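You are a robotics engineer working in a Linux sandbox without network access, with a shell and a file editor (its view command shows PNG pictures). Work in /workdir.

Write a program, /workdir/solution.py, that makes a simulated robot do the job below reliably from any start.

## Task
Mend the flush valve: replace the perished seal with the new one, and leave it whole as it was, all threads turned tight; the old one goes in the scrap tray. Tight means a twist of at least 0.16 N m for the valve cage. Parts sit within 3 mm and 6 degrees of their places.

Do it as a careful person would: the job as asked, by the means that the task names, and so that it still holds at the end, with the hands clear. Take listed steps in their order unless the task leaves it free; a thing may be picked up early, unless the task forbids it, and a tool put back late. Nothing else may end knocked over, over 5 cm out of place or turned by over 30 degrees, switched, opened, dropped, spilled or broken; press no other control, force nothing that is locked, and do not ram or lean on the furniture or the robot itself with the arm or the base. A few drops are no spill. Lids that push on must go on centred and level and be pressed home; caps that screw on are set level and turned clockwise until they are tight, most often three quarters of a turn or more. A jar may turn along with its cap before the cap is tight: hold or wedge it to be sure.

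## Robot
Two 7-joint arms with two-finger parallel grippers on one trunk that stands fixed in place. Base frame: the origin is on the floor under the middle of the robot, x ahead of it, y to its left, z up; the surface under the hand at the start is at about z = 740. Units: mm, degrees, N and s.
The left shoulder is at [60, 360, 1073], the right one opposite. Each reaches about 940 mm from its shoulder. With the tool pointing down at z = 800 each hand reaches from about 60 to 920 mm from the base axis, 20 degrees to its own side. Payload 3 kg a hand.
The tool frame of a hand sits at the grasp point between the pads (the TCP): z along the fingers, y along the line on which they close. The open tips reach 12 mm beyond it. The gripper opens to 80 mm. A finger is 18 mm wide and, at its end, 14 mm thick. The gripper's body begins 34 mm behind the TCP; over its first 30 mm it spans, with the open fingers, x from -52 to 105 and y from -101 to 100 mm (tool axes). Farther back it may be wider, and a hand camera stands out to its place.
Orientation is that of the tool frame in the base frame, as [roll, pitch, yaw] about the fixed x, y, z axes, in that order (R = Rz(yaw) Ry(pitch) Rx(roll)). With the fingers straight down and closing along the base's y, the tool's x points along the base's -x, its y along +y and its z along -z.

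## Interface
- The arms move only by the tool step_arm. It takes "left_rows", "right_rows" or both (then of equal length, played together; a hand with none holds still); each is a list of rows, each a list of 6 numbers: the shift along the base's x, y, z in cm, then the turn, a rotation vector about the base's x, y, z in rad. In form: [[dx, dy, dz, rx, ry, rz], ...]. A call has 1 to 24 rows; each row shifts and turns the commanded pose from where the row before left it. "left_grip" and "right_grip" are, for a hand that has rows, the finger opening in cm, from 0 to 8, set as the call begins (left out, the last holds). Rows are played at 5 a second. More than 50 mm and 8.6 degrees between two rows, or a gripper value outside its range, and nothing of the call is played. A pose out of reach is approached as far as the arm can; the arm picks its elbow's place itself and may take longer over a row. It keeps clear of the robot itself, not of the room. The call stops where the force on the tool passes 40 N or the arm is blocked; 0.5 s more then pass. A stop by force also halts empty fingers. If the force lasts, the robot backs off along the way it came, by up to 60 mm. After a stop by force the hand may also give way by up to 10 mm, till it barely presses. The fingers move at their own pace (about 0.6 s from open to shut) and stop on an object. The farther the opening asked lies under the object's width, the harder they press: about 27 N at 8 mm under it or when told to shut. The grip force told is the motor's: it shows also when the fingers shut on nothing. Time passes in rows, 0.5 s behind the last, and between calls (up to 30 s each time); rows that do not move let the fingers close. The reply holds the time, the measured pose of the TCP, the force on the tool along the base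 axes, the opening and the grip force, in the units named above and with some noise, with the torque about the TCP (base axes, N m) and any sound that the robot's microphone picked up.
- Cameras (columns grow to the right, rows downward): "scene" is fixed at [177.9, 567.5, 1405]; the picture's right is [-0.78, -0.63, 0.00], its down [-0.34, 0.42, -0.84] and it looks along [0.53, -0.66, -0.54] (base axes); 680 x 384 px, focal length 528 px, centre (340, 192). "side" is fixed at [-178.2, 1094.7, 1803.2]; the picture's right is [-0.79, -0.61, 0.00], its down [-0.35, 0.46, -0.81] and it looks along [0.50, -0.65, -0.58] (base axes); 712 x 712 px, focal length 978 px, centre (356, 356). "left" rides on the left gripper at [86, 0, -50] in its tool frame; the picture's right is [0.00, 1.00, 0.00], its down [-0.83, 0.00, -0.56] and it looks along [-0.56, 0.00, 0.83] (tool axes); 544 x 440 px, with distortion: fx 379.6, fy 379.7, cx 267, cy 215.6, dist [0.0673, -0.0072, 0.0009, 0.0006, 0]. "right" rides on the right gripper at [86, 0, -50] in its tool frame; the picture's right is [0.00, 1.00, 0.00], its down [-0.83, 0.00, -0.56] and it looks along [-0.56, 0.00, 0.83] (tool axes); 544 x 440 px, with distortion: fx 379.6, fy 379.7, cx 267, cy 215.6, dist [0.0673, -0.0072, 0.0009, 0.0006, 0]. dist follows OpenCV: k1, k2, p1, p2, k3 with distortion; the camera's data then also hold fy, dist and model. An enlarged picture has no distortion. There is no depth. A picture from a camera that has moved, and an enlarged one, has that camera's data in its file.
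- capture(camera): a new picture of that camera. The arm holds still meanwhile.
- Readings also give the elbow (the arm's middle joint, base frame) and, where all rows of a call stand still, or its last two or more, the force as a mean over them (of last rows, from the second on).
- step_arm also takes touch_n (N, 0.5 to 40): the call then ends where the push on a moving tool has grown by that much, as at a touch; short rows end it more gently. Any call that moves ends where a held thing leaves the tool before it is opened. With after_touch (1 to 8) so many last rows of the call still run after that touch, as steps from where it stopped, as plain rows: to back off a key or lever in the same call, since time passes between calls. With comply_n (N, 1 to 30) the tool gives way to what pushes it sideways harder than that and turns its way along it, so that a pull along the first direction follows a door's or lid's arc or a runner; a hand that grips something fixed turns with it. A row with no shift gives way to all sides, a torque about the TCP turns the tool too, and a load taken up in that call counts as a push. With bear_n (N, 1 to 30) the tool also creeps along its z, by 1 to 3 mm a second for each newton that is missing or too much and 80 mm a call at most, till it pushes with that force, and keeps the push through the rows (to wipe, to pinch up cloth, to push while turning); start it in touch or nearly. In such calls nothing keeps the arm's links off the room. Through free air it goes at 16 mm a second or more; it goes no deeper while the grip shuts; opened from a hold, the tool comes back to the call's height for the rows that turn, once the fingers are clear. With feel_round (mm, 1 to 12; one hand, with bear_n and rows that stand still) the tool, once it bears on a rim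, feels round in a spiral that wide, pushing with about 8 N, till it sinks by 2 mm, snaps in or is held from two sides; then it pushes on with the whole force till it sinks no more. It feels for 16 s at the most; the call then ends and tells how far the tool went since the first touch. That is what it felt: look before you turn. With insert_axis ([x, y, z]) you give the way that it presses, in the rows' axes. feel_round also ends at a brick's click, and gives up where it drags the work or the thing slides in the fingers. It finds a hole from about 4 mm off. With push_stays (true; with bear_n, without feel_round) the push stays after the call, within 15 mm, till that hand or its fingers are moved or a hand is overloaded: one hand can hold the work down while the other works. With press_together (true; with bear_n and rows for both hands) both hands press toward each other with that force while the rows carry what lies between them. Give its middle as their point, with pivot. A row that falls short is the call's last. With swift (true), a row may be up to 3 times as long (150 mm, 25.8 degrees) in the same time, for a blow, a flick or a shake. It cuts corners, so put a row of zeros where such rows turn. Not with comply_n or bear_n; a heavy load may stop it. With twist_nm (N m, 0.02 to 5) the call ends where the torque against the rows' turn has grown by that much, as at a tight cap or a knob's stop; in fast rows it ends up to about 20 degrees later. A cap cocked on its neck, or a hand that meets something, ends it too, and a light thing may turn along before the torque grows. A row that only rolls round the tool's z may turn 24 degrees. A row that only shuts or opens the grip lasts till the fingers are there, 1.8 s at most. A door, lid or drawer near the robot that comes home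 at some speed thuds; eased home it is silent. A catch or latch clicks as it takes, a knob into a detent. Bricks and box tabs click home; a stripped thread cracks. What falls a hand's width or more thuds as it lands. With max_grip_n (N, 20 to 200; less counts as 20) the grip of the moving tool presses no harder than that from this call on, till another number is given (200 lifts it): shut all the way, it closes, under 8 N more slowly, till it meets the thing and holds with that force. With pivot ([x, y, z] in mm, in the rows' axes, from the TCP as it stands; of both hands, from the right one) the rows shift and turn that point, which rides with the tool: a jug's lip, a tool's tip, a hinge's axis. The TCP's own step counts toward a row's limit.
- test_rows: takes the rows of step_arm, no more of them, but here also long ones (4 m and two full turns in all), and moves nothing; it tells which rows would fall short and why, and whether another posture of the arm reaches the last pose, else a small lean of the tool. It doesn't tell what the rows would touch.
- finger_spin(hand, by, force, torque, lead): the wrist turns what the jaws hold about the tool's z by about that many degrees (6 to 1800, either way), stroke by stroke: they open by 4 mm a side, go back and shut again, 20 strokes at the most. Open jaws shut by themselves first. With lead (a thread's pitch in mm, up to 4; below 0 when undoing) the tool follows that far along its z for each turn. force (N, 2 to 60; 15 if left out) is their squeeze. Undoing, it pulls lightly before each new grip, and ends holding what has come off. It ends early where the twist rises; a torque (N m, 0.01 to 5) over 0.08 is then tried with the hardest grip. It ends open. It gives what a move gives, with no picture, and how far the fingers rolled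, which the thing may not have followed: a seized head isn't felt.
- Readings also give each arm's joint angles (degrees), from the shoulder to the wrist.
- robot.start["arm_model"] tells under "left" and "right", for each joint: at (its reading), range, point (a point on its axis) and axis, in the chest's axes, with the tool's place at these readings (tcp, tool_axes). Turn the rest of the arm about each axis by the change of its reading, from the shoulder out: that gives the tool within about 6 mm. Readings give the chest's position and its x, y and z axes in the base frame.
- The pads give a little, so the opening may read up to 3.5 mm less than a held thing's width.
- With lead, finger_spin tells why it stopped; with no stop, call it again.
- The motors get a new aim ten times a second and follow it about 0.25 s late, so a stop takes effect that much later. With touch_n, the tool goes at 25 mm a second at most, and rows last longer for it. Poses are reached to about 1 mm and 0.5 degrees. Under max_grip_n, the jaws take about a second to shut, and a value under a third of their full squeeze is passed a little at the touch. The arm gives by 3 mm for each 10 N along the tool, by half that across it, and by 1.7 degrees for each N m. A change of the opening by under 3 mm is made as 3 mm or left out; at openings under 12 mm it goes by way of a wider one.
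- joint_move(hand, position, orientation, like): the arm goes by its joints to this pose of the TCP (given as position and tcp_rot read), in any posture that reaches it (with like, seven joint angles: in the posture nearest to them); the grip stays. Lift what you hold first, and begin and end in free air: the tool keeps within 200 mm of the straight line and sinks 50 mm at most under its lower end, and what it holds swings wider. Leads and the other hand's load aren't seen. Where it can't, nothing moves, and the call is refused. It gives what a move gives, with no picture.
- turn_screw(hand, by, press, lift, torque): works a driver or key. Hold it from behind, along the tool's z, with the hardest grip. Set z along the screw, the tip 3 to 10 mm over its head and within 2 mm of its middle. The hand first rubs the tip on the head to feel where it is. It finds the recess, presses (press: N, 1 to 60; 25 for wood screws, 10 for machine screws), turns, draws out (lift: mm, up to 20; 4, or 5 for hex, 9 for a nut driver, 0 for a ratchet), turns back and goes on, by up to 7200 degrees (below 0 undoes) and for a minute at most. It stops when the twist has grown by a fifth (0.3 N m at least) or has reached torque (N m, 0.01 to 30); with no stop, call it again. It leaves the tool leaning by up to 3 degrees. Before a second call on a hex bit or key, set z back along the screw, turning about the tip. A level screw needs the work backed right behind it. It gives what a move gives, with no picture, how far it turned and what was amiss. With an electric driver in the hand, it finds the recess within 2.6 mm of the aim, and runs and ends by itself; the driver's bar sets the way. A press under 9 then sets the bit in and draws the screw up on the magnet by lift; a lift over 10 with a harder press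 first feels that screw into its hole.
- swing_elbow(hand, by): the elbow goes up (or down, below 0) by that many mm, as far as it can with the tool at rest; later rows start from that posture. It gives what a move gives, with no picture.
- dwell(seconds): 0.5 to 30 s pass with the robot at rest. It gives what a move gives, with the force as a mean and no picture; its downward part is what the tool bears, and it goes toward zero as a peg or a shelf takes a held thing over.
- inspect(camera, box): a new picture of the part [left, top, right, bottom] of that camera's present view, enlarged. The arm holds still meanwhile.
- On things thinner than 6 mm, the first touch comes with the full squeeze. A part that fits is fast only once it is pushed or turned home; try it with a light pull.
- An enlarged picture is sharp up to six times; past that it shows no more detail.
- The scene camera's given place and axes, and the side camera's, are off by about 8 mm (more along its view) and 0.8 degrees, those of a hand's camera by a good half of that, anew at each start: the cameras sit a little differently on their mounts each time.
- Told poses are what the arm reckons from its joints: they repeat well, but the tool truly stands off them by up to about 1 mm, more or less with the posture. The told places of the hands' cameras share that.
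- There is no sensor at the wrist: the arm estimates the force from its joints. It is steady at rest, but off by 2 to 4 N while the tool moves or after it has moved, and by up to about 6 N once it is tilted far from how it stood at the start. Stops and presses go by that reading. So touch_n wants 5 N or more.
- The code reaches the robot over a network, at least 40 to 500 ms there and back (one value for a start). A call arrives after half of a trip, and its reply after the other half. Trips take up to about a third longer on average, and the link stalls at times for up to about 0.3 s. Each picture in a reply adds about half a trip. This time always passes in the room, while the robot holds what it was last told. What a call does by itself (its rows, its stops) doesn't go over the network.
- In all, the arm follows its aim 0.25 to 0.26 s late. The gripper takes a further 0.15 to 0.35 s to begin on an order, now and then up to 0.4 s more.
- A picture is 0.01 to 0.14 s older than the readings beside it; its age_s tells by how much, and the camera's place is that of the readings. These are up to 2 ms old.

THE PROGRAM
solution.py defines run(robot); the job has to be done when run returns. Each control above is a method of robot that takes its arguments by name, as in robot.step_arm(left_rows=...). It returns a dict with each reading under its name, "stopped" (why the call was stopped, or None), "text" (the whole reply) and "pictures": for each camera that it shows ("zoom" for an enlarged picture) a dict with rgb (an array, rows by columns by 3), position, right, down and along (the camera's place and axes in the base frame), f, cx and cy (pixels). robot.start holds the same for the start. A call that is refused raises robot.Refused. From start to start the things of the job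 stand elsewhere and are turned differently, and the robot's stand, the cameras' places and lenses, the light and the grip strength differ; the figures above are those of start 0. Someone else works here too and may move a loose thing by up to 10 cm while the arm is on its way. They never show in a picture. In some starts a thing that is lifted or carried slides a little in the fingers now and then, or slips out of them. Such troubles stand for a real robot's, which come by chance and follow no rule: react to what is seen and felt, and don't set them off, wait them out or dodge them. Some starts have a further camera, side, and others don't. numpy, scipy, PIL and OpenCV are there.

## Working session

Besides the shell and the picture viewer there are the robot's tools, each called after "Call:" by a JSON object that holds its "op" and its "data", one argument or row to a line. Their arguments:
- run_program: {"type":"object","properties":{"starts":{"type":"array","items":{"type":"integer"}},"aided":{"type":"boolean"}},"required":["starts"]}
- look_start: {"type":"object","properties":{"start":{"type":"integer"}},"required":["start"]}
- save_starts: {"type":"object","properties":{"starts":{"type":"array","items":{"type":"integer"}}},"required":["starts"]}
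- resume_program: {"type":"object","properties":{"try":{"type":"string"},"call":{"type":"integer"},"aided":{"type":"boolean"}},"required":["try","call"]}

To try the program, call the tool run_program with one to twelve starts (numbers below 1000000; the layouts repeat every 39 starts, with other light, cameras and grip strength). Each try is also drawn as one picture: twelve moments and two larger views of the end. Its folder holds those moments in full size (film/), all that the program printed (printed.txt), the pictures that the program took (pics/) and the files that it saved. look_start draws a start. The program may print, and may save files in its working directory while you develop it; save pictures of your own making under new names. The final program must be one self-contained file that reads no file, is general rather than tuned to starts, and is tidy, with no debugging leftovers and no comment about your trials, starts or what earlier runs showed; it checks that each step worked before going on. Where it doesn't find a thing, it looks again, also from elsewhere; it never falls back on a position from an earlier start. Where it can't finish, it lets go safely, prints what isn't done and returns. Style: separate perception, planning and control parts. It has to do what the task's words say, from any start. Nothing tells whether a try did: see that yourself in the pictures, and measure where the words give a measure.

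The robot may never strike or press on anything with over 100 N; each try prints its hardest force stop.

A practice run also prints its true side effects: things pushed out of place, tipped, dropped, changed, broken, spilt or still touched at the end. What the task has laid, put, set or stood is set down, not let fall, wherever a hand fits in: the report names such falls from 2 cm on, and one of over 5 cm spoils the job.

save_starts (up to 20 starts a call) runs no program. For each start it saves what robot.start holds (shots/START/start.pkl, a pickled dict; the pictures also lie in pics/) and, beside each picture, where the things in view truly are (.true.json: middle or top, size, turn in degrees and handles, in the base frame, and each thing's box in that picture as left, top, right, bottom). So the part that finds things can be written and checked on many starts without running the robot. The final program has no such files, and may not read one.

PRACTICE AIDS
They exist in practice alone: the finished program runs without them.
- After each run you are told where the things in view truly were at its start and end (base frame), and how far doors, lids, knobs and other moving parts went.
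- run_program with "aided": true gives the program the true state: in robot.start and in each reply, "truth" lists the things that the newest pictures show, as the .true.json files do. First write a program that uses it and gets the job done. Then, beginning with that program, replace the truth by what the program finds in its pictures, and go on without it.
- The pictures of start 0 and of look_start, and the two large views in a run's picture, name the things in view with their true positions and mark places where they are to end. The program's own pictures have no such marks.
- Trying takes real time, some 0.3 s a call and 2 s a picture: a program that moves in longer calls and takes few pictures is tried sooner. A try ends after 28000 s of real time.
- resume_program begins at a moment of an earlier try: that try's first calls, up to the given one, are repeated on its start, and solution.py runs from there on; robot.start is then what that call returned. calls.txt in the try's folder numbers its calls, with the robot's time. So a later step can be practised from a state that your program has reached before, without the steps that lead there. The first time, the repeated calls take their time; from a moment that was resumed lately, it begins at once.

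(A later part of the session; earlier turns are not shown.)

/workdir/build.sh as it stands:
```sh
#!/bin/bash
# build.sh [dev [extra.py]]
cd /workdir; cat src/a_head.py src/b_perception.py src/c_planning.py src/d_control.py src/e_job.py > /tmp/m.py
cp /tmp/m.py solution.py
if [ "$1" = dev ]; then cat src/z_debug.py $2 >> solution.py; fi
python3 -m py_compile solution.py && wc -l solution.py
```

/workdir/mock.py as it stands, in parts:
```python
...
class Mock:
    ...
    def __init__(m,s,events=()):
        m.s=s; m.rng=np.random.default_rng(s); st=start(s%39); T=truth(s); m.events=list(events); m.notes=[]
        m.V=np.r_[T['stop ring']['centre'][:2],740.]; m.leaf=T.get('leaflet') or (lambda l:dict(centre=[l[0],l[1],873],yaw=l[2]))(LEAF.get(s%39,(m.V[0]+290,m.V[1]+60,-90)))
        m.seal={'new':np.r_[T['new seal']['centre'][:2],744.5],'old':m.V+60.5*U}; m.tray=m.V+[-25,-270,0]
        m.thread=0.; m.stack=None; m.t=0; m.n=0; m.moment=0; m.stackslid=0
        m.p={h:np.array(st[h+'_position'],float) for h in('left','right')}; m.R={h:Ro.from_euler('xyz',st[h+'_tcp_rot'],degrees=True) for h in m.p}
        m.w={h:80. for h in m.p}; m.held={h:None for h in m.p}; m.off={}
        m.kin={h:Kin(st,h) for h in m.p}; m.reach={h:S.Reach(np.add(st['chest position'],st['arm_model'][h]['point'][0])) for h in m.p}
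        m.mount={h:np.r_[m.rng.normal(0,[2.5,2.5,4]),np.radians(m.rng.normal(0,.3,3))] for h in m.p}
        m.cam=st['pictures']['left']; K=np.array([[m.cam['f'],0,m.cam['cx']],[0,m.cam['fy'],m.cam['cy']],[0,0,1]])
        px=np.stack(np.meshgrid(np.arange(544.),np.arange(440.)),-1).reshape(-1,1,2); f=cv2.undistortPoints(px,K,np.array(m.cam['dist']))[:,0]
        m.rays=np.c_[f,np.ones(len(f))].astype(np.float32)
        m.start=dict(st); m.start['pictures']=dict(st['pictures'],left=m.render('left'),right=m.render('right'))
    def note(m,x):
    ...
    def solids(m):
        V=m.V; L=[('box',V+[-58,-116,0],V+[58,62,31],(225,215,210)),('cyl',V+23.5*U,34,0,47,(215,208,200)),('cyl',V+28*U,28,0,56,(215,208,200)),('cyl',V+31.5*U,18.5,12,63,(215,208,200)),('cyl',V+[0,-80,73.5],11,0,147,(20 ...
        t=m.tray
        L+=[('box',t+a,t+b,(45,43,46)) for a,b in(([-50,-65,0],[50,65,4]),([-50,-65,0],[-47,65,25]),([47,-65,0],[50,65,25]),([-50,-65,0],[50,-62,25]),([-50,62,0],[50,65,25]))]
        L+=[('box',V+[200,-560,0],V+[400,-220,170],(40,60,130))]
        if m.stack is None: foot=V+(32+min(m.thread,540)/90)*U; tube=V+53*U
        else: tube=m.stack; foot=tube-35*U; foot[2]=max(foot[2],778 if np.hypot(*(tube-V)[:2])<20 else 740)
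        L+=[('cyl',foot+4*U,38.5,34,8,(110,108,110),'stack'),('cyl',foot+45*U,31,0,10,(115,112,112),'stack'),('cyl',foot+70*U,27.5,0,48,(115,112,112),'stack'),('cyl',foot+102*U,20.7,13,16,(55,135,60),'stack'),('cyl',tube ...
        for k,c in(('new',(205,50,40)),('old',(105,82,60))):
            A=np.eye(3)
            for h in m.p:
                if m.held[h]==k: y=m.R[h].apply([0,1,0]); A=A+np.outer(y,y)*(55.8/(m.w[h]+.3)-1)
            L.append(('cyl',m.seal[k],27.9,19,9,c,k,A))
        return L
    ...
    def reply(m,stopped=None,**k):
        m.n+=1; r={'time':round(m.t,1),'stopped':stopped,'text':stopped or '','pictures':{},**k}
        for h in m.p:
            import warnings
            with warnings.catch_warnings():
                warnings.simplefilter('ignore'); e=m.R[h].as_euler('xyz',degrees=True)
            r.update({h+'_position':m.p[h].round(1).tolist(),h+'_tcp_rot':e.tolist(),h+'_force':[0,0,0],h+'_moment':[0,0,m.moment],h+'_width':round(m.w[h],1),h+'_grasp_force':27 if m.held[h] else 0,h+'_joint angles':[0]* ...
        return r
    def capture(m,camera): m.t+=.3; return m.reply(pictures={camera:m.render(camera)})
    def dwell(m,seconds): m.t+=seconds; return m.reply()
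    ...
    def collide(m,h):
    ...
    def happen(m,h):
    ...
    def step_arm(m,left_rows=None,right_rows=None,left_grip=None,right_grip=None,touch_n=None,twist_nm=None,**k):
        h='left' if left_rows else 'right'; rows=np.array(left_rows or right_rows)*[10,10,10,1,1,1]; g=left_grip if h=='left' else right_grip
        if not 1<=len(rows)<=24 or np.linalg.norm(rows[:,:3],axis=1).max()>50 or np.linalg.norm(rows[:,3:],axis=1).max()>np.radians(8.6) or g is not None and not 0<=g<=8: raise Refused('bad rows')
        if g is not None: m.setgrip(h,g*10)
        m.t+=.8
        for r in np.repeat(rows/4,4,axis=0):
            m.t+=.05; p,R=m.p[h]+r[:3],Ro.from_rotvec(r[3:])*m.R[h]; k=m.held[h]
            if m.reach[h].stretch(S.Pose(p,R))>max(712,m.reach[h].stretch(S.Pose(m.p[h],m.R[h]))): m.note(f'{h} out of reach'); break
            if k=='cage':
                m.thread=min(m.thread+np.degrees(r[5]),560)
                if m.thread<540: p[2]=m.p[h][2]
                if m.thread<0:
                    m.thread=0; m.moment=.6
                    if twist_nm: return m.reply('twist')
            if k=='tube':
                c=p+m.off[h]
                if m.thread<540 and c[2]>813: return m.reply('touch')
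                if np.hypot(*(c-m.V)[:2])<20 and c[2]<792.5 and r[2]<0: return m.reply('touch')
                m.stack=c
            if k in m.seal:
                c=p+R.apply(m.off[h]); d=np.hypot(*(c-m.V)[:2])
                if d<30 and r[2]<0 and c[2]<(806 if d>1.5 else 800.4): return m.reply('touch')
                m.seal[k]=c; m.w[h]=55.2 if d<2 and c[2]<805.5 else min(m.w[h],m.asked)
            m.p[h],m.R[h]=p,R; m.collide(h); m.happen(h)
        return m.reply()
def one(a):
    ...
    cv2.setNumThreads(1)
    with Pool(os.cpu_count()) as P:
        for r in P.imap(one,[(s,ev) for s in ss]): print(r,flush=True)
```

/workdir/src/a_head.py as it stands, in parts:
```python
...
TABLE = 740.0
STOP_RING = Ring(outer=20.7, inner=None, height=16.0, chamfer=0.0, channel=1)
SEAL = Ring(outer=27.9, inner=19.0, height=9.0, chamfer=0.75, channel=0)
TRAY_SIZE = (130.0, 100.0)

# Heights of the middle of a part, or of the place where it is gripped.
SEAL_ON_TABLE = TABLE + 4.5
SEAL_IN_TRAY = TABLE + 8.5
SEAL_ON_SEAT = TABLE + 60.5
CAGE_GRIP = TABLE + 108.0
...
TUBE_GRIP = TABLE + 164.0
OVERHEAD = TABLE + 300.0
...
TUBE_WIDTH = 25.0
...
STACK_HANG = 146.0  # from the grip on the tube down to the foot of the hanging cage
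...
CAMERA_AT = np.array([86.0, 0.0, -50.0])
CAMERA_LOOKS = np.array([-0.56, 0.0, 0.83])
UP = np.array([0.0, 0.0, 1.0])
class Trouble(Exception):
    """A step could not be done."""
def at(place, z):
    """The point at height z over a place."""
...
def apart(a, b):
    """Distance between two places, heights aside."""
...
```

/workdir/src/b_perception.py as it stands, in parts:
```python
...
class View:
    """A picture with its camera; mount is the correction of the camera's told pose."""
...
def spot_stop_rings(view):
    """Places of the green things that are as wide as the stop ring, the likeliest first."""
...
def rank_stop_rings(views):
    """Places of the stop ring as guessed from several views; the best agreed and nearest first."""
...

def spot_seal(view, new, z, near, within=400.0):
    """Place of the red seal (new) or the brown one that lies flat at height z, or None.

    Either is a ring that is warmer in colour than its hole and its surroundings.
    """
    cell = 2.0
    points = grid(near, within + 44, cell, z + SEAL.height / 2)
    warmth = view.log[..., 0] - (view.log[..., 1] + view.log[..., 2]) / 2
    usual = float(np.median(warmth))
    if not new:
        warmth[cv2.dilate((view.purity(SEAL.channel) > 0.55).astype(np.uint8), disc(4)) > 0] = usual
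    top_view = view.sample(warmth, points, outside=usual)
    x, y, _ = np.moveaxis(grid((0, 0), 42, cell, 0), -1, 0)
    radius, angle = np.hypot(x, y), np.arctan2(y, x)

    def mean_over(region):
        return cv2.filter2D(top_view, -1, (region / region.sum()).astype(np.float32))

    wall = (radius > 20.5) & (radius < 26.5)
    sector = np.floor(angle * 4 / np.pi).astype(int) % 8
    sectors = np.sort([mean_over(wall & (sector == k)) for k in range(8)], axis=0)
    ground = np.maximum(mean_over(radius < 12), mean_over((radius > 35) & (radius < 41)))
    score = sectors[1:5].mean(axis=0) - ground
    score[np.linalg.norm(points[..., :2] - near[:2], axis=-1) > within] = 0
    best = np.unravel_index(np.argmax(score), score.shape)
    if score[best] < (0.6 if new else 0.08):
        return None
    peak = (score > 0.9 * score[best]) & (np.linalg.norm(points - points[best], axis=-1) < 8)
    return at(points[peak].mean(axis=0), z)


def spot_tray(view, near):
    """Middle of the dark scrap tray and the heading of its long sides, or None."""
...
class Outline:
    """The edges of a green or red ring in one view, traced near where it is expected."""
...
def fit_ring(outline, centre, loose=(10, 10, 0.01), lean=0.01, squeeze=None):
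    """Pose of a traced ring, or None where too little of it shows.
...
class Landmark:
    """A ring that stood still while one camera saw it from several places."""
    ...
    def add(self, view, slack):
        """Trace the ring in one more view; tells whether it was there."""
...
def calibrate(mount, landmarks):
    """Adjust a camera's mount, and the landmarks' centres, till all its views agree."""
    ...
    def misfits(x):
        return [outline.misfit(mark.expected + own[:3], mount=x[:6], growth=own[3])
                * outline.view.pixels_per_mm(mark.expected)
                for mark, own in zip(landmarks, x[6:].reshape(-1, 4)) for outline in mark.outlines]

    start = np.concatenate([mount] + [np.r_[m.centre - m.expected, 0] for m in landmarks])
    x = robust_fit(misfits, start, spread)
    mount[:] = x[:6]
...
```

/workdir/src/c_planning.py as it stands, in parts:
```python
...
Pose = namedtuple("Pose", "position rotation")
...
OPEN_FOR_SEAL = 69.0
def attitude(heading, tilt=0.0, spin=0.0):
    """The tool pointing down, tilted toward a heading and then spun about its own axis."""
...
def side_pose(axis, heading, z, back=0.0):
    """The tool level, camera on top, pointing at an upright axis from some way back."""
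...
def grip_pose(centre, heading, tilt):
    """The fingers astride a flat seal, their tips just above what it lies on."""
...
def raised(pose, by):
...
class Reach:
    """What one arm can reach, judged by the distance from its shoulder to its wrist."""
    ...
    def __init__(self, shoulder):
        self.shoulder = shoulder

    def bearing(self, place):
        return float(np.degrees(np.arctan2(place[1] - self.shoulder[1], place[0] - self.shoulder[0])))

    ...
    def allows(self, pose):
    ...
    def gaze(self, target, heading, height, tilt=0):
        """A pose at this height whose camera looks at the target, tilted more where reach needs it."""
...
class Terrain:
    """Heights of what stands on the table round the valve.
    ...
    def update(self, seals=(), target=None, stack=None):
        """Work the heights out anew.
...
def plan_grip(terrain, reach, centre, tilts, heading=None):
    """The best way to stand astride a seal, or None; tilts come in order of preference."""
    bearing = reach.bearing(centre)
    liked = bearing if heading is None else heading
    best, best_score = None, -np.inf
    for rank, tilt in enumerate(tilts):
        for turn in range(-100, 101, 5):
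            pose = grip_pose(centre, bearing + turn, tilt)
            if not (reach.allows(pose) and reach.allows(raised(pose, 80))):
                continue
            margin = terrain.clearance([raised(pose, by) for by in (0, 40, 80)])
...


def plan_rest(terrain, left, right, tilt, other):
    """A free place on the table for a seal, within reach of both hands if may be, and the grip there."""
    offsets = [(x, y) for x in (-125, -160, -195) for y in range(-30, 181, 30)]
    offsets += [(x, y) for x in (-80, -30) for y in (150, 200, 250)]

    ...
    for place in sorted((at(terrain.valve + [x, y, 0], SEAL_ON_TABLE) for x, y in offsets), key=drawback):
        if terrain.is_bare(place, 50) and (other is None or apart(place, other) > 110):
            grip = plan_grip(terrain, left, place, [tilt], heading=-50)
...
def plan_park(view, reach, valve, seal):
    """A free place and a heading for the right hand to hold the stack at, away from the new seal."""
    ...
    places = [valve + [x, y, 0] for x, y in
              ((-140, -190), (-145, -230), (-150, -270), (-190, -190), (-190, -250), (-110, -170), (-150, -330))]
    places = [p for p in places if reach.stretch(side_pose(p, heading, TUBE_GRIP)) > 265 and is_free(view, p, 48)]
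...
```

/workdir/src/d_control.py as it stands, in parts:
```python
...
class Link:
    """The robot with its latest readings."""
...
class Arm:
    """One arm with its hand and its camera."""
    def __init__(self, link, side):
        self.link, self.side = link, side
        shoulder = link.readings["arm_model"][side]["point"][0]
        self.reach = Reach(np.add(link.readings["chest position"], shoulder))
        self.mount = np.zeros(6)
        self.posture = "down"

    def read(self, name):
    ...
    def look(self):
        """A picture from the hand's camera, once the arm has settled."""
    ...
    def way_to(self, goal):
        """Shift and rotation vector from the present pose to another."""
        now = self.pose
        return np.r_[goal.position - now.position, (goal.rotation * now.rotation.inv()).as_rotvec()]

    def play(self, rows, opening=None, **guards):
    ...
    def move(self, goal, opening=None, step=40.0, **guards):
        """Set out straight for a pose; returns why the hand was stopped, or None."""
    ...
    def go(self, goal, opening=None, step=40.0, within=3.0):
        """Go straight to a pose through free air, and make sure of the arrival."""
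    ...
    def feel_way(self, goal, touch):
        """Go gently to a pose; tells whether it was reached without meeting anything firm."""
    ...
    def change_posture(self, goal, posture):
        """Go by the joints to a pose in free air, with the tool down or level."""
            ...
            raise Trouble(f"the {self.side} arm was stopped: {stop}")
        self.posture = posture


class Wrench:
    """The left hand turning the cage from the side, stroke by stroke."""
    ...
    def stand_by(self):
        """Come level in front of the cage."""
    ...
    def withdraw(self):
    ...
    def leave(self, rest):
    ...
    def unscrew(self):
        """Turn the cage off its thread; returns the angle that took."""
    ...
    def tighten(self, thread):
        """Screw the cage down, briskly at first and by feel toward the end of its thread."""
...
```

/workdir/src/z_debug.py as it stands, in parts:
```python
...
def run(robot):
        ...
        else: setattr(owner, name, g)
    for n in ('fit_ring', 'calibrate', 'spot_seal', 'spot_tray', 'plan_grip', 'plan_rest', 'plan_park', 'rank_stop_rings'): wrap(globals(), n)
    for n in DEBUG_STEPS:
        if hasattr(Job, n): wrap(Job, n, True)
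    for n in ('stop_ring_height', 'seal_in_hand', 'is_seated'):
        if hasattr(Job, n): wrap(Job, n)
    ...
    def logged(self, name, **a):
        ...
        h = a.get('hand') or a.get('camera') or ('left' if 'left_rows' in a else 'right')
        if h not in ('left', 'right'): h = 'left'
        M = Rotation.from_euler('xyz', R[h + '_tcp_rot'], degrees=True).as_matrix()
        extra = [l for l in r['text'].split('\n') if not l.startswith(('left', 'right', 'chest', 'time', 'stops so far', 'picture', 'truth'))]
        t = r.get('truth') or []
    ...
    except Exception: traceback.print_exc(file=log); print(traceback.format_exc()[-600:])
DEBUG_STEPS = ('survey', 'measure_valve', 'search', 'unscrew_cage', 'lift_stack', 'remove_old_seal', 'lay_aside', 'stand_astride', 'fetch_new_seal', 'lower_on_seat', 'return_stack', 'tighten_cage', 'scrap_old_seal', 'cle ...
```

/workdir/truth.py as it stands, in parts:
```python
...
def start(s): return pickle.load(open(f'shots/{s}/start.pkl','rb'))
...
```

```bash
cd /workdir && python3 - <<'E'
from truth import *
st=start(0)
for h in ('left','right'):
    m=st['arm_model'][h]; print(h,m['range'][6],m['axis'][6],m['tool_axes'],m['at'])
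E
python3 - <<'E'
p='/workdir/src/a_head.py'; s=open(p).read()
s=s.replace('''TRAY_SIZE = (130.0, 100.0)
''','''TRAY_SIZE = (130.0, 100.0)

# The two seals, with how much warmer in colour than its surroundings each is at least.
Kind = namedtuple("Kind", "name warmth")
NEW, OLD = Kind("new seal", 0.6), Kind("old seal", 0.08)
''')
s=s.replace("import warnings\nfrom collections import namedtuple\n","import warnings\nfrom collections import namedtuple\nfrom contextlib import suppress\n")
open(p,'w').write(s)

p='/workdir/src/b_perception.py'; s=open(p).read()
s=s.replace('''def spot_seal(view, new, z, near, within=400.0):
    """Place of the red seal (new) or the brown one that lies flat at height z, or None.
''','''def spot_seal(view, kind, z, near, within=400.0):
    """Place of the red new seal or the brown old one, lying flat at height z, or None.
''').replace("    if not new:\n        warmth","    if kind is OLD:\n        warmth").replace("(0.6 if new else 0.08)","kind.warmth")
s+='''

def locate_stop_ring(view, expected, loose=(0.4, 0.4, 20)):
    """Middle of the stop ring if it stands upright near the expected place, else None."""
    fit = fit_ring(Outline(view, STOP_RING, expected, 16), expected, loose)
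    if fit is None or fit.error > 1.5 or np.any(np.abs(fit.centre - expected) > np.add(loose, 3)):
        return None
    return fit.centre


def is_real_seal(view, place):
    """Whether a red ring has the seal's size and lies on the table; a printed one does not."""
    fit = fit_ring(Outline(view, SEAL, place, 10, hole=True), place, loose=(10, 10, 1))
    return fit is not None and fit.error < 2.0 and apart(fit.centre, place) < 8
'''
s=s.replace("                       for mark, own in zip","                for mark, own in zip").replace("mark.expected + own[:3]\n\n\n\n\ndef","mark.expected + own[:3]\n\n\ndef").replace("mark.expected + own[:3]\n\n\n\ndef","mark.expected + own[:3]\n\n\ndef")
open(p,'w').write(s.rstrip('\n')+'\n\n\n')

p='/workdir/src/c_planning.py'; s=open(p).read()
s=s.replace('''        self.shoulder = shoulder

''','''        self.shoulder = shoulder
        self.turns = np.arange(-180, 101, 5) * np.sign(shoulder[1])  # of the wrist, from the bearing

''')
s=s.replace('''        for turn in range(-100, 101, 5):
''','''        for turn in reach.turns:
''')
s=s.replace('''((-140, -190), (-145, -230), (-150, -270), (-190, -190), (-190, -250), (-110, -170), (-150, -330))]''','''((-150, -270), (-145, -230), (-140, -190), (-190, -250), (-190, -190), (-110, -170), (-150, -340))]''')
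s=s.replace('''    offsets = [(x, y) for x in (-125, -160, -195) for y in range(-30, 181, 30)]
''','''    offsets = [(x, y) for x in (-145, -180, -215) for y in range(-60, 181, 30)]
''')
s=s.replace('''def plan_rest(terrain, left, right, tilt, other):''','''def plan_rest(terrain, left, right, tilt, others):''').replace("(other is None or apart(place, other) > 110)","all(apart(place, other) > 100 for other in others)")
open(p,'w').write(s)

p='/workdir/src/d_control.py'; s=open(p).read()
s=s.replace('''        shoulder = link.readings["arm_model"][side]["point"][0]
        self.reach = Reach(np.add(link.readings["chest position"], shoulder))
        self.mount = np.zeros(6)
        self.posture = "down"
''','''        self.model = link.readings["arm_model"][side]
        self.reach = Reach(np.add(link.readings["chest position"], self.model["point"][0]))
        self.mount = np.zeros(6)
''').replace("        self.posture = posture\n",'''
    def let_go(self):
        """Set down whatever the hand holds, open it, and take it back and up."""
        if self.width < 58:
            self.move(Pose(at(self.pose.position, TABLE + 14), self.pose.rotation), step=5, touch_n=8)
        self.grip(min(self.width + 14, 80))
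        if self.pose.position[2] < OVERHEAD - 40:
            position, rotation = self.pose
            self.move(Pose(position - 90 * rotation.apply(UP), rotation), step=20)
            self.move(raised(self.pose, OVERHEAD - self.pose.position[2]))
''')
s=s.replace('''        """Shift and rotation vector from the present pose to another."""
        now = self.pose
        return np.r_[goal.position - now.position, (goal.rotation * now.rotation.inv()).as_rotvec()]
''','''        """Shift and rotation vector from the present pose to another, the way round that the wrist allows."""
        now = self.pose
        turn = (goal.rotation * now.rotation.inv()).as_rotvec()
        wrist_axis = now.rotation.apply(np.dot(self.model["tool_axes"], self.model["axis"][-1]))
        lowest, highest = self.model["range"][-1]
        if np.linalg.norm(turn) > 1.5 and not lowest < self.read("joint angles")[-1] + np.degrees(turn @ wrist_axis) < highest:
            turn *= 1 - 2 * np.pi / np.linalg.norm(turn)
        return np.r_[goal.position - now.position, turn]
''').replace('''        if np.linalg.norm(turn) > 1.5 and not lowest < self.read("joint angles")[-1] + np.degrees(turn @ wrist_axis) < highest:
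''','''        wrist_angle = self.read("joint angles")[-1] + np.degrees(turn @ wrist_axis)
        if np.linalg.norm(turn) > 1.5 and not lowest < wrist_angle < highest:
''')
open(p,'w').write(s)

s=open('/workdir/mock.py').read()
s=s.replace("h+'_joint angles':[0]*7","h+'_joint angles':[0]*6+[m.q7(h)]")
s=s.replace("    def capture(","""    def q7(m,h):
        y=m.R[h].apply([0,1,0]); a=(np.degrees(np.arctan2(-y[0],y[1]))-m.reach[h].bearing(m.p[h]))*(1 if h=='left' else -1)
        if m.R[h].apply(U)[2]>-.5: m.wr[h]=0; return 0
        m.wr[h]=m.wr[h]+(a-m.wr[h]+180)%360-180
        if not -205<m.wr[h]<116: m.note(h+' WRIST LIMIT')
        return m.wr[h]
    def capture(""").replace("m.off={}","m.off={}; m.wr={'left':0,'right':0}").replace("m.collide(h); m.happen(h)","m.collide(h); m.happen(h); m.q7(h)")
open('/workdir/mock.py','w').write(s)
s=open('/workdir/src/z_debug.py').read()
s=s.replace("'rank_stop_rings'):","'rank_stop_rings', 'locate_stop_ring'):").replace("""        if h not in ('left', 'right'): h = 'left'
""","""        if h not in ('left', 'right'): h = 'left'
        if name == 'dwell': return r
""")
open('/workdir/src/z_debug.py','w').write(s)
E
cat > src/e_job.py <<'E'
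# -------------------------------------------------------------------- the job

Hold = namedtuple("Hold", "offset tilt")  # where a held seal's middle is, in the tool frame

NUDGES = [np.array([x, y, 0.0]) for x, y in ((0, 0), (1.5, 0), (-1.5, 0), (0, 1.5), (0, -1.5))]
TILTS = [0, 10, -10, 18, -18, 25, 32]

SWAP, ASSEMBLE, SCRAP = "replace the seal", "put the valve together, tight", "lay the old seal in the scrap tray"


class Job:
    """The steps of the job, with what is known of the things on the table."""

    def __init__(self, robot):
        self.link = Link(robot)
        self.left, self.right = Arm(self.link, "left"), Arm(self.link, "right")
        self.start_pictures = robot.start["pictures"]
        self.to_do = [SWAP, SCRAP]
        self.stop_ring = self.terrain = self.wrench = None
        self.lying = {}  # where the seals on the table were last seen
        self.tight_ring = self.loose_ring = None  # the stop ring as seen on the tight cage and on the loose one
        self.tube_pose = None  # where the right hand took the tube
        self.parked = None  # place and heading at which it holds the stack aside
        self.seat_tilt = 0  # the tilt at which the left hand gets at the seat

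    @property
    def valve(self):
        return at(self.stop_ring.centre, TABLE)

    def do(self):
        self.survey()
        thread = self.unscrew_cage()
        self.lift_stack()
        try:
            self.remove_old_seal()
            self.fit_new_seal()
            self.to_do.remove(SWAP)
        except Trouble as trouble:
            print(f"The seals could not be swapped: {trouble}.")
            self.left.let_go()
        self.return_stack()
        self.tighten_cage(thread)
        self.to_do.remove(ASSEMBLE)
        self.scrap_old_seal()
        self.to_do.remove(SCRAP)

    # Getting about and looking

    def refresh(self, target=None):
        """Bring the terrain up to date; target is the kind of seal that is to be picked up."""
        others = [place for kind, place in self.lying.items() if kind is not target]
        self.terrain.update(others, self.lying.get(target), self.parked)

    def travel(self, arm, goal, opening=None, step=40.0):
        for pose in self.terrain.route(arm.pose, goal)[:-1]:
            arm.go(pose, opening, step, within=8)
        arm.go(goal, opening, step)

    @staticmethod
    def look_at(arm, target, heading, height=OVERHEAD, tilt=0):
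        """A picture from above everything; where the arm falls short, from as far as it gets."""
        here = arm.pose
        if here.position[2] < OVERHEAD - 60:
            arm.move(raised(here, OVERHEAD - here.position[2]))
        arm.move(arm.reach.gaze(target, heading, height, tilt))
        return arm.look()

    def rest_pose(self, arm):
        if arm is self.left:
            return Pose(at(self.valve + [-130, 300, 0], OVERHEAD + 30), attitude(-45))
        return Pose(at(self.valve + [-170, -350, 0], OVERHEAD + 50), attitude(0))

    def search(self, arm, kind, last_seen, turn=0):
        """Look for a seal on the table, first where it was and then all about; tells whether it was found."""
        sweeps = [(-130, 60, 0), (20, 230, 0), (110, 0, -45), (-130, -130, 0), (-120, 380, 0), (110, -30, 35)]
        targets = [(self.valve + [x, y, 0], turn) for x, y, turn in sweeps]
        if last_seen is not None:
            targets.insert(0, (at(last_seen, TABLE), turn))
        for target, turn in targets:
            view = self.look_at(arm, target, arm.reach.bearing(target) + turn, OVERHEAD + 20, -10)
            self.terrain.add(view)
            place = spot_seal(view, kind, SEAL_ON_TABLE, target)
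            if place is not None and (kind is OLD or is_real_seal(view, place)):
                self.lying[kind] = place
                return True
        return False

    # Finding the things

    def valve_guesses(self):
        yield from rank_stop_rings([View(picture) for picture in self.start_pictures.values()])
        for x, y in ((650, 150), (650, -50), (800, 100), (550, 400)):
            target = np.array([x, y, TABLE])
            view = self.look_at(self.left, target, self.left.reach.bearing(target), OVERHEAD + 100)
            yield from spot_stop_rings(view)

    def sight_valve(self, guess):
        """Look at a green thing from two places on high; returns those views if it is the stop ring."""
        arm = self.left
        overview = self.look_at(arm, at(guess + [-40, 70, 0], TABLE), -10, OVERHEAD + 80, -15)
        places = [place for place in spot_stop_rings(overview) if apart(place, guess) < 80]
        if not places:
            return None
        self.stop_ring = Landmark(STOP_RING, places[0])
        closer = self.look_at(arm, places[0], arm.reach.bearing(places[0]) - 35)
        if not all(self.stop_ring.add(view, slack=22) for view in (overview, closer)):
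            return None
        calibrate(arm.mount, [self.stop_ring])
        return [overview, closer]

    def measure_valve(self):
        """Turn the left hand close over the stop ring, to learn its place and the camera's mount."""
        arm = self.left
        bearing = arm.reach.bearing(self.valve)
        for tilt in range(0, 25, 4):
            above = Pose(self.stop_ring.centre - attitude(bearing, tilt).apply(50 * UP), attitude(bearing, tilt))
            if arm.reach.allows(raised(above, 60)):
                break
        poses = [Pose(above.position, attitude(bearing, tilt, spin)) for spin in (80, 20, -40)]
        arm.go(raised(poses[0], 70), opening=80, within=6)
        seen = 0
        for pose in poses:
            arm.go(pose, step=20)
            seen += self.stop_ring.add(arm.look(), slack=12)
        arm.go(raised(arm.pose, 70), within=6)
        if seen < 2:
            raise Trouble("the stop ring does not show from close by")
        calibrate(arm.mount, [self.stop_ring])

    def survey(self):
        views = next(filter(None, map(self.sight_valve, self.valve_guesses())), None)
        if views is None:
            raise Trouble("the valve was not found")
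        self.measure_valve()
        self.terrain = Terrain(self.valve)
        views.append(View(self.start_pictures["left"], self.left.mount))
        for view in views:
            self.terrain.add(view)
        places = (spot_seal(view, NEW, SEAL_ON_TABLE, self.valve) for view in views)
        if not self.search(self.left, NEW, next((p for p in places if p is not None), None)):
            raise Trouble("the new seal was not found")

    # The cage and the stack

    def watch_valve(self):
        """A picture of the valve from the left, clear of the right hand."""
        rotation = attitude(-70, 25)
        eye = at(self.valve, TABLE + 125) - 320 * rotation.apply(CAMERA_LOOKS)
        self.refresh()
        self.travel(self.left, Pose(eye - rotation.apply(CAMERA_AT), rotation), opening=80)
        return self.left.look()

    def unscrew_cage(self):
        """Turn the cage off its thread; returns the angle that took."""
        self.right.go(self.rest_pose(self.right), within=30)
        self.wrench = Wrench(self.left, self.valve)
        self.wrench.stand_by()
        self.tight_ring = locate_stop_ring(self.left.look(), self.stop_ring.centre)
        if self.tight_ring is None:
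            raise Trouble("the valve is not where it was measured")
        self.to_do.append(ASSEMBLE)
        thread = self.wrench.unscrew()
        self.wrench.withdraw()
        self.wrench.leave(self.rest_pose(self.left))
        return thread

    def stack_route(self):
        """Poses of the right hand from above the valve to above the place where the stack waits."""
        place, heading = self.parked
        high, low = SEAL_ON_SEAT + 20 + STACK_HANG, TABLE + 22 + STACK_HANG
        return [side_pose(self.tube_pose.position, 0, high), side_pose(self.valve - [112, 0, 0], -5, high),
                side_pose(self.valve - [125, 20, 0], -5, low), side_pose(place, heading, low)]

    def check_tube(self):
        if abs(self.right.width - TUBE_WIDTH) > 4:
            raise Trouble("the right hand does not hold the tube")

    def carry_stack(self, route):
        for pose in route:
            self.right.go(pose, step=18)
            self.check_tube()

    def lift_stack(self):
        arm = self.right
        self.loose_ring = locate_stop_ring(self.watch_valve(), self.stop_ring.centre + 6 * UP)
        if self.loose_ring is None:
            raise Trouble("the loose cage does not stand upright")
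        view = self.look_at(arm, self.valve + [-130, -190, 0], 15, OVERHEAD + 60, -10)
        park = plan_park(view, arm.reach, self.valve, self.lying[NEW])
        arm.change_posture(side_pose(self.valve, 0, OVERHEAD + 10, 150), "level")
        arm.go(side_pose(self.valve, 0, TUBE_GRIP, 90), opening=60, step=30)
        mark = Landmark(STOP_RING, self.loose_ring, loose=1.0)
        if sum(mark.add(seen, slack=22) for seen in (view, arm.look())):
            calibrate(arm.mount, [mark])
        self.terrain.add(view)
        arm.go(side_pose((self.valve + self.wrench.axis) / 2, 0, TUBE_GRIP), step=15, within=0.7)
        arm.grip(0)
        self.check_tube()
        self.tube_pose, self.parked = arm.pose, park
        route = self.stack_route()
        if not arm.feel_way(route[0], touch=12):
            raise Trouble("the stack does not lift off")
        if self.hanging_offset() is None:
            raise Trouble("the cage did not come up with the tube")
        self.carry_stack(route[1:])
        arm.feel_way(side_pose(*park, TABLE + STACK_HANG - 2), touch=10)

    def hanging_offset(self):
        """How far the stack that hangs over the valve is off its axis, along the fingers, or None."""
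        rise = self.right.pose.position[2] - STACK_HANG - CAGE_FOOT
        ring = locate_stop_ring(self.left.look(), self.loose_ring + rise * UP, loose=(12, 0.3, 12))
        return None if ring is None else (ring - self.loose_ring) * [1, 0, 0]

    def return_stack(self):
        arm = self.right
        self.watch_valve()
        route = self.stack_route()
        self.carry_stack(route[::-1])
        above = route[0]
        for nudge in NUDGES:
            offset = self.hanging_offset()
            if offset is None:
                raise Trouble("the stack does not hang straight")
            above = Pose(at(arm.pose.position - offset, above.position[2]), above.rotation)
            above.position[1] = self.tube_pose.position[1]
            arm.go(Pose(above.position + 1.5 * nudge, above.rotation), step=10, within=0.7)
            arm.feel_way(raised(arm.pose, self.tube_pose.position[2] - above.position[2] - 1), touch=8)
            ring = locate_stop_ring(self.left.look(), self.loose_ring)
            if ring is not None and ring[2] < self.loose_ring[2] + 2.5:
                break
            self.carry_stack([raised(arm.pose, above.position[2] - arm.pose.position[2])])
        else:
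            raise Trouble("the stack does not go back on the valve")
        arm.grip(60)
        self.parked = None
        arm.go(side_pose(self.valve, 0, arm.pose.position[2], 90), step=20)
        arm.go(side_pose(self.valve, 0, OVERHEAD + 10, 150), opening=80)
        arm.change_posture(self.rest_pose(arm), "down")

    def tighten_cage(self, thread):
        self.left.go(raised(self.left.pose, 50), within=10)
        self.wrench.stand_by()
        for _ in range(3):
            self.wrench.tighten(thread)
            self.wrench.withdraw()
            ring = locate_stop_ring(self.left.look(), self.tight_ring)
            if ring is not None and abs(ring[2] - self.tight_ring[2]) < 1.5:
                break
            thread = 0
        else:
            raise Trouble("the cage is not back at its height")
        self.wrench.leave(self.rest_pose(self.left))

    # The seals

    def seat_grip(self, tilts):
        self.refresh()
        return plan_grip(self.terrain, self.left.reach, at(self.valve, SEAL_ON_SEAT), tilts, heading=-55)

    def put_down(self, arm, pose):
        """Carry a held seal to a grip pose and leave it there; returns a picture from above."""
        self.travel(arm, raised(pose, 35), step=25)
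        arm.go(pose, step=10)
        arm.grip(64)
        arm.go(raised(pose, 80), step=25)
        return arm.look()

    def lay_aside(self, kind, tilt):
        """Lay the seal in the left hand on a free part of the table; tells whether it is seen there."""
        self.refresh()
        place, grip = plan_rest(self.terrain, self.left.reach, self.right.reach, tilt, self.lying.values())
        place = spot_seal(self.put_down(self.left, grip.pose), kind, SEAL_ON_TABLE, place, 100)
        if place is not None:
            self.lying[kind] = place
        return place is not None

    def remove_old_seal(self):
        arm = self.left
        for _ in range(3):
            grip = self.seat_grip([0, 6, 12, 18, 24])
            if grip is None:
                raise Trouble("the left hand cannot get at the seat")
            self.seat_tilt = grip.tilt
            self.travel(arm, raised(grip.pose, 35), opening=OPEN_FOR_SEAL)
            arm.go(raised(grip.pose, -3), step=12, within=1.5)
            arm.grip(51)
            on_seat = arm.width > 53.5  # the spigot keeps a seal round
            arm.go(raised(grip.pose, 25), step=6)
            if self.lay_aside(OLD, grip.tilt) or not on_seat:
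                return
        raise Trouble("the old seal does not come off")

    def stand_astride(self, arm, kind, tilts, heading=None):
        """Bring the open fingers astride a seal on the table, following it if it is moved.

        Returns the grip and the seal's middle, or None where this hand cannot get at it.
        """
        last_seen, turns = self.lying.get(kind), [0, -50, 50]
        for _ in range(10):
            if kind not in self.lying and not self.search(arm, kind, last_seen, turns[0]):
                break
            last_seen = self.lying[kind]
            self.refresh(target=kind)
            grip = plan_grip(self.terrain, arm.reach, last_seen, tilts, heading)
            if grip is None and len(turns) == 1:
                return None
            del self.lying[kind]
            if grip is None:
                del turns[0]
                continue
            self.travel(arm, raised(grip.pose, 80), opening=OPEN_FOR_SEAL)
            above = arm.look()
            place = spot_seal(above, kind, SEAL_ON_TABLE, last_seen, 130)
            if place is None:
                continue
            if apart(place, last_seen) > 7:
                self.lying[kind] = place
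                continue
            mark = Landmark(SEAL, place)
            if kind is NEW and mark.add(above, slack=6):
                calibrate(arm.mount, [self.stop_ring, mark])
            arm.go(Pose(at(mark.centre, grip.pose.position[2]), grip.pose.rotation), step=16, within=8)
            if kind is OLD:
                return grip, place
            if mark.outlines and mark.add(arm.look(), slack=3):
                calibrate(arm.mount, [self.stop_ring, mark])
                return grip, mark.centre
            arm.go(raised(grip.pose, 80))
        raise Trouble(f"the {kind.name} was not found")

    @staticmethod
    def pinch(arm, width):
        """Close on a soft seal till the opening really is about that width."""
        arm.grip(width)
        if arm.width > width + 1:
            arm.grip(2 * width - arm.width - 1.5)

    def seal_in_hand(self, expected):
        """Where the new seal's middle is in the left hand, or None unless it is there and flat."""
        arm = self.left
        view, pose = arm.look(), arm.pose
        centre = pose.position + pose.rotation.apply(expected)
        fit = fit_ring(Outline(view, SEAL, centre, 12, hole=True), centre, loose=(1, 1, 1), lean=3,
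                       squeeze=(arm.closing_line, arm.width + 0.3))
        if fit is None or fit.error > 0.6 or fit.normal[2] < np.cos(np.radians(7)):
            return None
        return pose.rotation.inv().apply(fit.centre - pose.position)

    def fetch_new_seal(self, width):
        """Pick the new seal up so that it can go on the seat; returns the hold, or None to try again."""
        arm = self.left
        stance = self.stand_astride(arm, NEW, [self.seat_tilt] + TILTS, heading=-45)
        if stance is None:
            raise Trouble("the left hand cannot get at the new seal")
        grip, centre = stance
        pose = arm.pose
        offset = pose.rotation.inv().apply(centre - pose.position) * [1, 0, 1]
        self.pinch(arm, width)
        arm.go(raised(arm.pose, 35), step=8, within=6)
        offset = self.seal_in_hand(offset)
        if offset is None:
            self.put_down(arm, raised(pose, 2))
            self.lying[NEW] = centre
            return None
        if self.seat_grip([grip.tilt]) is None:
            self.lay_aside(NEW, grip.tilt)
            return None
        return Hold(offset, grip.tilt)

    def lower_on_seat(self, hold):
        """Bring the held seal down over the spigot; tells whether it went on."""
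        arm = self.left
        seat, offset = at(self.valve, SEAL_ON_SEAT), hold.offset
        rotation = self.seat_grip([hold.tilt]).pose.rotation
        self.travel(arm, Pose(seat + 24 * UP - rotation.apply(offset), rotation), step=25)
        for nudge in NUDGES:
            offset = self.seal_in_hand(offset)
            if offset is None:
                return False
            down = Pose(seat + nudge - rotation.apply(offset), rotation)
            arm.go(raised(down, 11), step=6, within=0.5)
            squeezed = arm.width
            for _ in range(3):
                arm.move(down, step=2, touch_n=6)
                if arm.pose.position[2] - down.position[2] < 7.5:
                    break
            if arm.width > max(squeezed + 1, 54):  # the spigot has pressed the seal round again
                return True
            arm.go(raised(down, 24), step=6)
        return False

    def is_seated(self, view):
        seat = at(self.valve, SEAL_ON_SEAT)
        fit = fit_ring(Outline(view, SEAL, seat, 14), seat)
        return fit is not None and fit.error < 0.7 and apart(fit.centre, seat) < 2

    def fit_new_seal(self):
        arm = self.left
        width = 52.0
        for _ in range(7):
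            hold = self.fetch_new_seal(width)
            if hold is None:
                width = max(width - 0.5, 50.5)
            elif self.lower_on_seat(hold):
                arm.grip(64)
                arm.go(raised(arm.pose, 70), step=20)
                if self.is_seated(arm.look()):
                    return
            else:
                self.lay_aside(NEW, hold.tilt)
        raise Trouble("the new seal does not go on its seat")

    def pick_old_seal(self, arm):
        """Lift the old seal off the table; returns the hand's tilt, or None where it cannot get at it."""
        stance = self.stand_astride(arm, OLD, TILTS)
        if stance is None:
            return None
        self.pinch(arm, 51)
        arm.go(raised(arm.pose, 35), step=8, within=6)
        return stance[0].tilt

    def find_tray(self):
        for x, y, turn in ((-30, -260, 0), (-60, -330, -25), (-60, -160, 20), (60, -300, 30), (-150, -450, 0)):
            target = self.valve + [x, y, 0]
            view = self.look_at(self.right, target, self.right.reach.bearing(target) + turn, OVERHEAD + 30, -10)
            self.terrain.add(view)
            tray = spot_tray(view, target)
            if tray is not None:
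                return tray
        raise Trouble("the scrap tray was not found")

    def scrap_old_seal(self):
        arm = self.right
        for _ in range(5):
            tray, along = self.find_tray()
            tilt = self.pick_old_seal(arm)
            if tilt is None:
                self.pass_old_seal()
                continue
            self.refresh()
            heading = (along - arm.reach.bearing(tray)) % 180 - 90 + arm.reach.bearing(tray)
            view = self.put_down(arm, grip_pose(at(tray, SEAL_IN_TRAY + 1), heading, tilt))
            place = spot_seal(view, OLD, SEAL_IN_TRAY, tray, 100)
            if place is not None and apart(place, tray) < 30:
                return
        raise Trouble("the old seal is not in the scrap tray")

    def pass_old_seal(self):
        """Have the left hand bring the old seal within reach of the right one."""
        self.travel(self.right, self.rest_pose(self.right))
        tilt = self.pick_old_seal(self.left)
        if tilt is None:
            raise Trouble("neither hand can get at the old seal")
        self.lay_aside(OLD, tilt)
        self.travel(self.left, self.rest_pose(self.left))


def run(robot):
    job = Job(robot)
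    try:
        job.do()
    except Trouble as trouble:
        print(f"Stopped: {trouble}.")
    for arm in (job.left, job.right):
        with suppress(Trouble):
            arm.let_go()
    print("Not done: " + "; ".join(job.to_do) + "." if job.to_do else "The valve is mended.")
E
sed -i 's/^SEAL_ON_SEAT = TABLE + 60.5/CAGE_FOOT = TABLE + 38.0  # unscrewed\nSEAL_ON_SEAT = TABLE + 60.5/' src/a_head.py
sed -i "s/'clear_hands')/'pass_old_seal', 'find_tray')/; s/'stop_ring_height', 'seal_in/'hanging_offset', 'seal_in/" src/z_debug.py
sed -i 's/tube-35\*U/tube-35*U/' mock.py
./build.sh dev;  export OMP_NUM_THREADS=1 OPENBLAS_NUM_THREADS=1; time python3 mock.py 0 21 13 23 7 12 6 18
```

```text
left [-209.0, 119.0] [0.0001, -0.0001, 1.0] [[-1.0, 0.0007, 0.0001], [0.0007, 1.0, 0.0001], [-0.0001, 0.0001, -1.0]] [11.55, 6.72, 5.32, 104.94, -0.67, 68.37, 17.04]
right [-209.0, 119.0] [0.0017, -0.001, -1.0] [[-1.0, -0.0007, -0.0017], [-0.0007, 1.0, -0.001], [0.0017, -0.001, -1.0]] [5.56, -10.01, 5.24, 111.78, 0.85, 78.11, 10.51]
1367 solution.py
0 OK 211c 358s  
21 OK 215c 366s  
13 FAIL 499c 693s The seals could not be swapped: the new seal does not go on its seat.
Not done: replace the seal. 
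23 OK 198c 347s  
7 FAIL 289c 424s The seals could not be swapped: the new seal does not go on its seat.
Not done: replace the seal. 
12 OK 211c 358s  
6 OK 211c 357s  
18 FAIL 500c 654s The seals could not be swapped: the new seal does not go on its seat.
Not done: replace the seal. 
real	2m38.109s
user	4m9.241s
sys	0m8.024s
```

```bash
cd /workdir && cat > ml.sh <<'E'
#!/bin/bash
# ml.sh file pattern n [nth]: excerpt of a log
awk -v p="$2" -v n=$3 -v k=${4:-1} '$0~p{c++} c>=k&&n-->0' $1 | sed 's/F=\[0,0,0\] Mz=0 //; s/ q=\[[^]]*\]//; s/ Mz=[-0-9.]*//; s/step //; s/  */ /g' | cut -c1-${W:-170}
E
chmod +x ml.sh; for s in 13 7 18; do echo "--- $s"; grep -E "^==|plan_|seal_in|is_seated" /tmp/mock/$s/log.txt | sed -n '5,24p' | cut -c1-120 | tr '\n' ';' | sed 's/  */ /g'; echo; done;  ./ml.sh /tmp/mock/7/log.txt "== lower_on" 14
```

```text
--- 13
== lift_stack (call 66, t=122.2); -> plan_park: ([ 610. -260. 740.],-15.00);== remove_old_seal (call 85, t=151.9); -> plan_grip: G[760. 80. 809.5]h-57t0;== lay_aside (call 89, t=158.5); -> plan_grip: G[615. 140. 753.5]h-52t0; -> plan_rest: ([615. 140. 744.5],G[615. 140. 753.5]h-52t0);== fetch_new_seal (call 96, t=166.9);== stand_astride (call 96, t=166.9); -> plan_grip: G[607.08 24.03 753.5 ]h-47t0; -> seal_in_hand: [2.93 0.24 7.61]; -> plan_grip: G[760. 80. 809.5]h-57t0;== lower_on_seat (call 106, t=175.5); -> plan_grip: G[760. 80. 809.5]h-57t0; -> seal_in_hand: [3.4 0.17 7.31]; -> seal_in_hand: [3.5 0.24 7.3 ]; -> seal_in_hand: [3.45 0.25 7.27]; -> seal_in_hand: [3.52 0.24 7.31]; -> seal_in_hand: [3.48 0.17 7.26];== lay_aside (call 134, t=204.8);
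--- 7
== lift_stack (call 66, t=122.2); -> plan_park: ([ 609.98 -339.99 740. ],-15.00);== remove_old_seal (call 85, t=150.9); -> plan_grip: G[759.98 -69.99 810.49]h-57t12;== lay_aside (call 89, t=157.5); -> plan_grip: G[614.98 -69.99 754.49]h-48t12; -> plan_rest: ([614.98 -69.99 744.5 ],G[614.98 -69.99 754.49]h-48t12);== fetch_new_seal (call 96, t=165.7);== stand_astride (call 96, t=165.7); -> plan_grip: G[768.23 97.69 754.49]h-45t12; -> seal_in_hand: None;== fetch_new_seal (call 112, t=180.9);== stand_astride (call 112, t=180.9); -> plan_grip: G[770.23 96.77 754.34]h-45t12; -> seal_in_hand: None;== fetch_new_seal (call 128, t=194.9);== stand_astride (call 128, t=194.9); -> plan_grip: G[770.27 96.77 754.31]h-45t12; -> seal_in_hand: None;== fetch_new_seal (call 144, t=208.9);
--- 18
== lift_stack (call 66, t=122.6); -> plan_park: ([ 509.99 -240. 740. ],-15.00);== remove_old_seal (call 85, t=151.3); -> plan_grip: G[659.99 30. 809.5 ]h-54t0;== lay_aside (call 89, t=157.9); -> plan_grip: G[629.99 180. 753.5 ]h-48t0; -> plan_rest: ([629.99 180. 744.5 ],G[629.99 180. 753.5 ]h-48t0);== fetch_new_seal (call 96, t=166.3);== stand_astride (call 96, t=166.3); -> plan_grip: G[485.59 0.6 753.5 ]h-45t0; -> seal_in_hand: [ 2.44 -0.05 7.72]; -> plan_grip: G[659.99 30. 809.5 ]h-54t0;== lower_on_seat (call 106, t=175.5); -> plan_grip: G[659.99 30. 809.5 ]h-54t0; -> seal_in_hand: [ 2.84 -0.1 7.45]; -> seal_in_hand: [ 2.93 -0.06 7.4 ]; -> seal_in_hand: [ 2.87 -0.05 7.45]; -> seal_in_hand: [ 2.89 -0.07 7.42]; -> seal_in_hand: [ 2.9 -0.05 7.43];== lay_aside (call 134, t=205.0);
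== lower_on_seat (call 396, t=176.7)
 -> plan_grip: G[810. 129.99 809.5 ]h-57t0
[397] 177.9 l n2 p=[818.3,305.7,835.0] h=-44.1 tl=0.0 w=52.0/27 
[398] 180.3 l n8 p=[811.2,128.2,835.0] h=-57.0 tl=0.0 w=52.0/27 
[399] 181.3 l n1 p=[811.1,128.2,832.3] h=-57.0 tl=0.0 w=52.0/27 
[401] 182.1 capt l n0 p=[811.1,128.2,832.3] h=-57.0 tl=0.0 w=52.0/27 
 -> fit_ring: F[809.79 130.26 824.74]lean2.6e0.15
 -> seal_in_hand: [2.45 0.02 7.56]
[402] 183.5 l n3 p=[811.3,127.9,819.1] h=-57.0 tl=0.0 w=52.0/27 
[403] 184.8 l n6 p=[811.3,127.9,815.4] h=-57.0 tl=0.0 w=52.0/27 touch 
[404] 186.2 l n3 p=[811.4,128.0,832.1] h=-57.0 tl=0.0 w=52.0/27 
[406] 187.0 capt l n0 p=[811.4,128.0,832.1] h=-57.0 tl=0.0 w=52.0/27 
 -> fit_ring: F[810. 130.07 824.52]lean2.6e0.15
 -> seal_in_hand: [ 2.49 -0.05 7.58]
```

```bash
cd /workdir && sed -i 's/with Pool(os.cpu_count()) as P/with Pool(os.cpu_count(),maxtasksperchild=1) as P/' mock.py && export OMP_NUM_THREADS=1 OPENBLAS_NUM_THREADS=1; PICS=1 python3 mock.py 7 >/dev/null; ./ml.sh /tmp/mock/7/log.txt "== fetch_new" 24 | tail -18; python3 - <<'E'
import cv2,numpy as np,glob
fs=sorted(glob.glob('/tmp/mock/7_*left.png'))[10:14]+sorted(glob.glob('runs/014_start0/pics/1[01]*left.png'))[:4]
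ims=[cv2.resize(cv2.imread(f)[::(1 if 'mock' in f else -1),::(1 if 'mock' in f else -1)],(400,324)) for f in fs]; ims+=[ims[0]*0]*(8-len(ims)); print(fs)
cv2.imwrite('/tmp/a.png',np.vstack([np.hstack(ims[:4]),np.hstack(ims[4:])]))
E
```

```text
 -> fit_ring: F[770.24 96.8 744.35]lean0.0e0.11
 -> calibrate: [ 0.02 0.9 -1.06][-0.26 -0.14 -0.27] [759.96 -69.98 874.21]x5 [770.33 96.7 744.28]x1
[100] 170.5 l n6 p=[770.3,96.7,754.5] h=-45.3 tl=12.0 w=69.0/0 
[102] 171.3 capt l n0 p=[770.3,96.7,754.5] h=-45.3 tl=12.0 w=69.0/0 
 -> fit_ring: F[770.12 96.87 744.56]lean0.0e0.11
 -> calibrate: [ 0.02 0.78 -0.9 ][-0.28 -0.14 -0.28] [759.99 -69.99 874.06]x5 [770.23 96.77 744.36]x2
 -> stand_astride: (G[768.23 97.69 754.49]h-45t12,[770.23 96.77 744.36])
[103] 172.3 l n1 g52.0 p=[770.3,96.7,754.5] h=-45.3 tl=12.0 w=52.0/27 
[104] 174.1 l n5 p=[770.3,96.7,789.5] h=-45.3 tl=12.0 w=52.0/27 
[106] 174.9 capt l n0 p=[770.3,96.7,789.5] h=-45.3 tl=12.0 w=52.0/27 
 -> fit_ring: F[769.42 97.63 779.94]lean0.5e0.69
 -> seal_in_hand: None
[107] 175.9 l n1 p=[770.3,96.7,791.5] h=-45.3 tl=12.0 w=52.0/27 
[108] 177.5 l n4 p=[770.3,96.7,756.5] h=-45.3 tl=12.0 w=52.0/27 
[109] 178.5 l n1 g64.0 p=[770.3,96.7,756.5] h=-45.3 tl=12.0 w=64.0/0 
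[110] 180.1 l n4 p=[770.3,96.7,836.5] h=-45.3 tl=12.0 w=64.0/0 
[112] 180.9 capt l n0 p=[770.3,96.7,836.5] h=-45.3 tl=12.0 w=64.0/0 
== fetch_new_seal (call 112, t=180.9)
['/tmp/mock/7_095_left.png', '/tmp/mock/7_098_left.png', '/tmp/mock/7_101_left.png', '/tmp/mock/7_105_left.png', 'runs/014_start0/pics/104_left.png', 'runs/014_start0/pics/106_left.png', 'runs/014_start0/pics/114_left.png']
```

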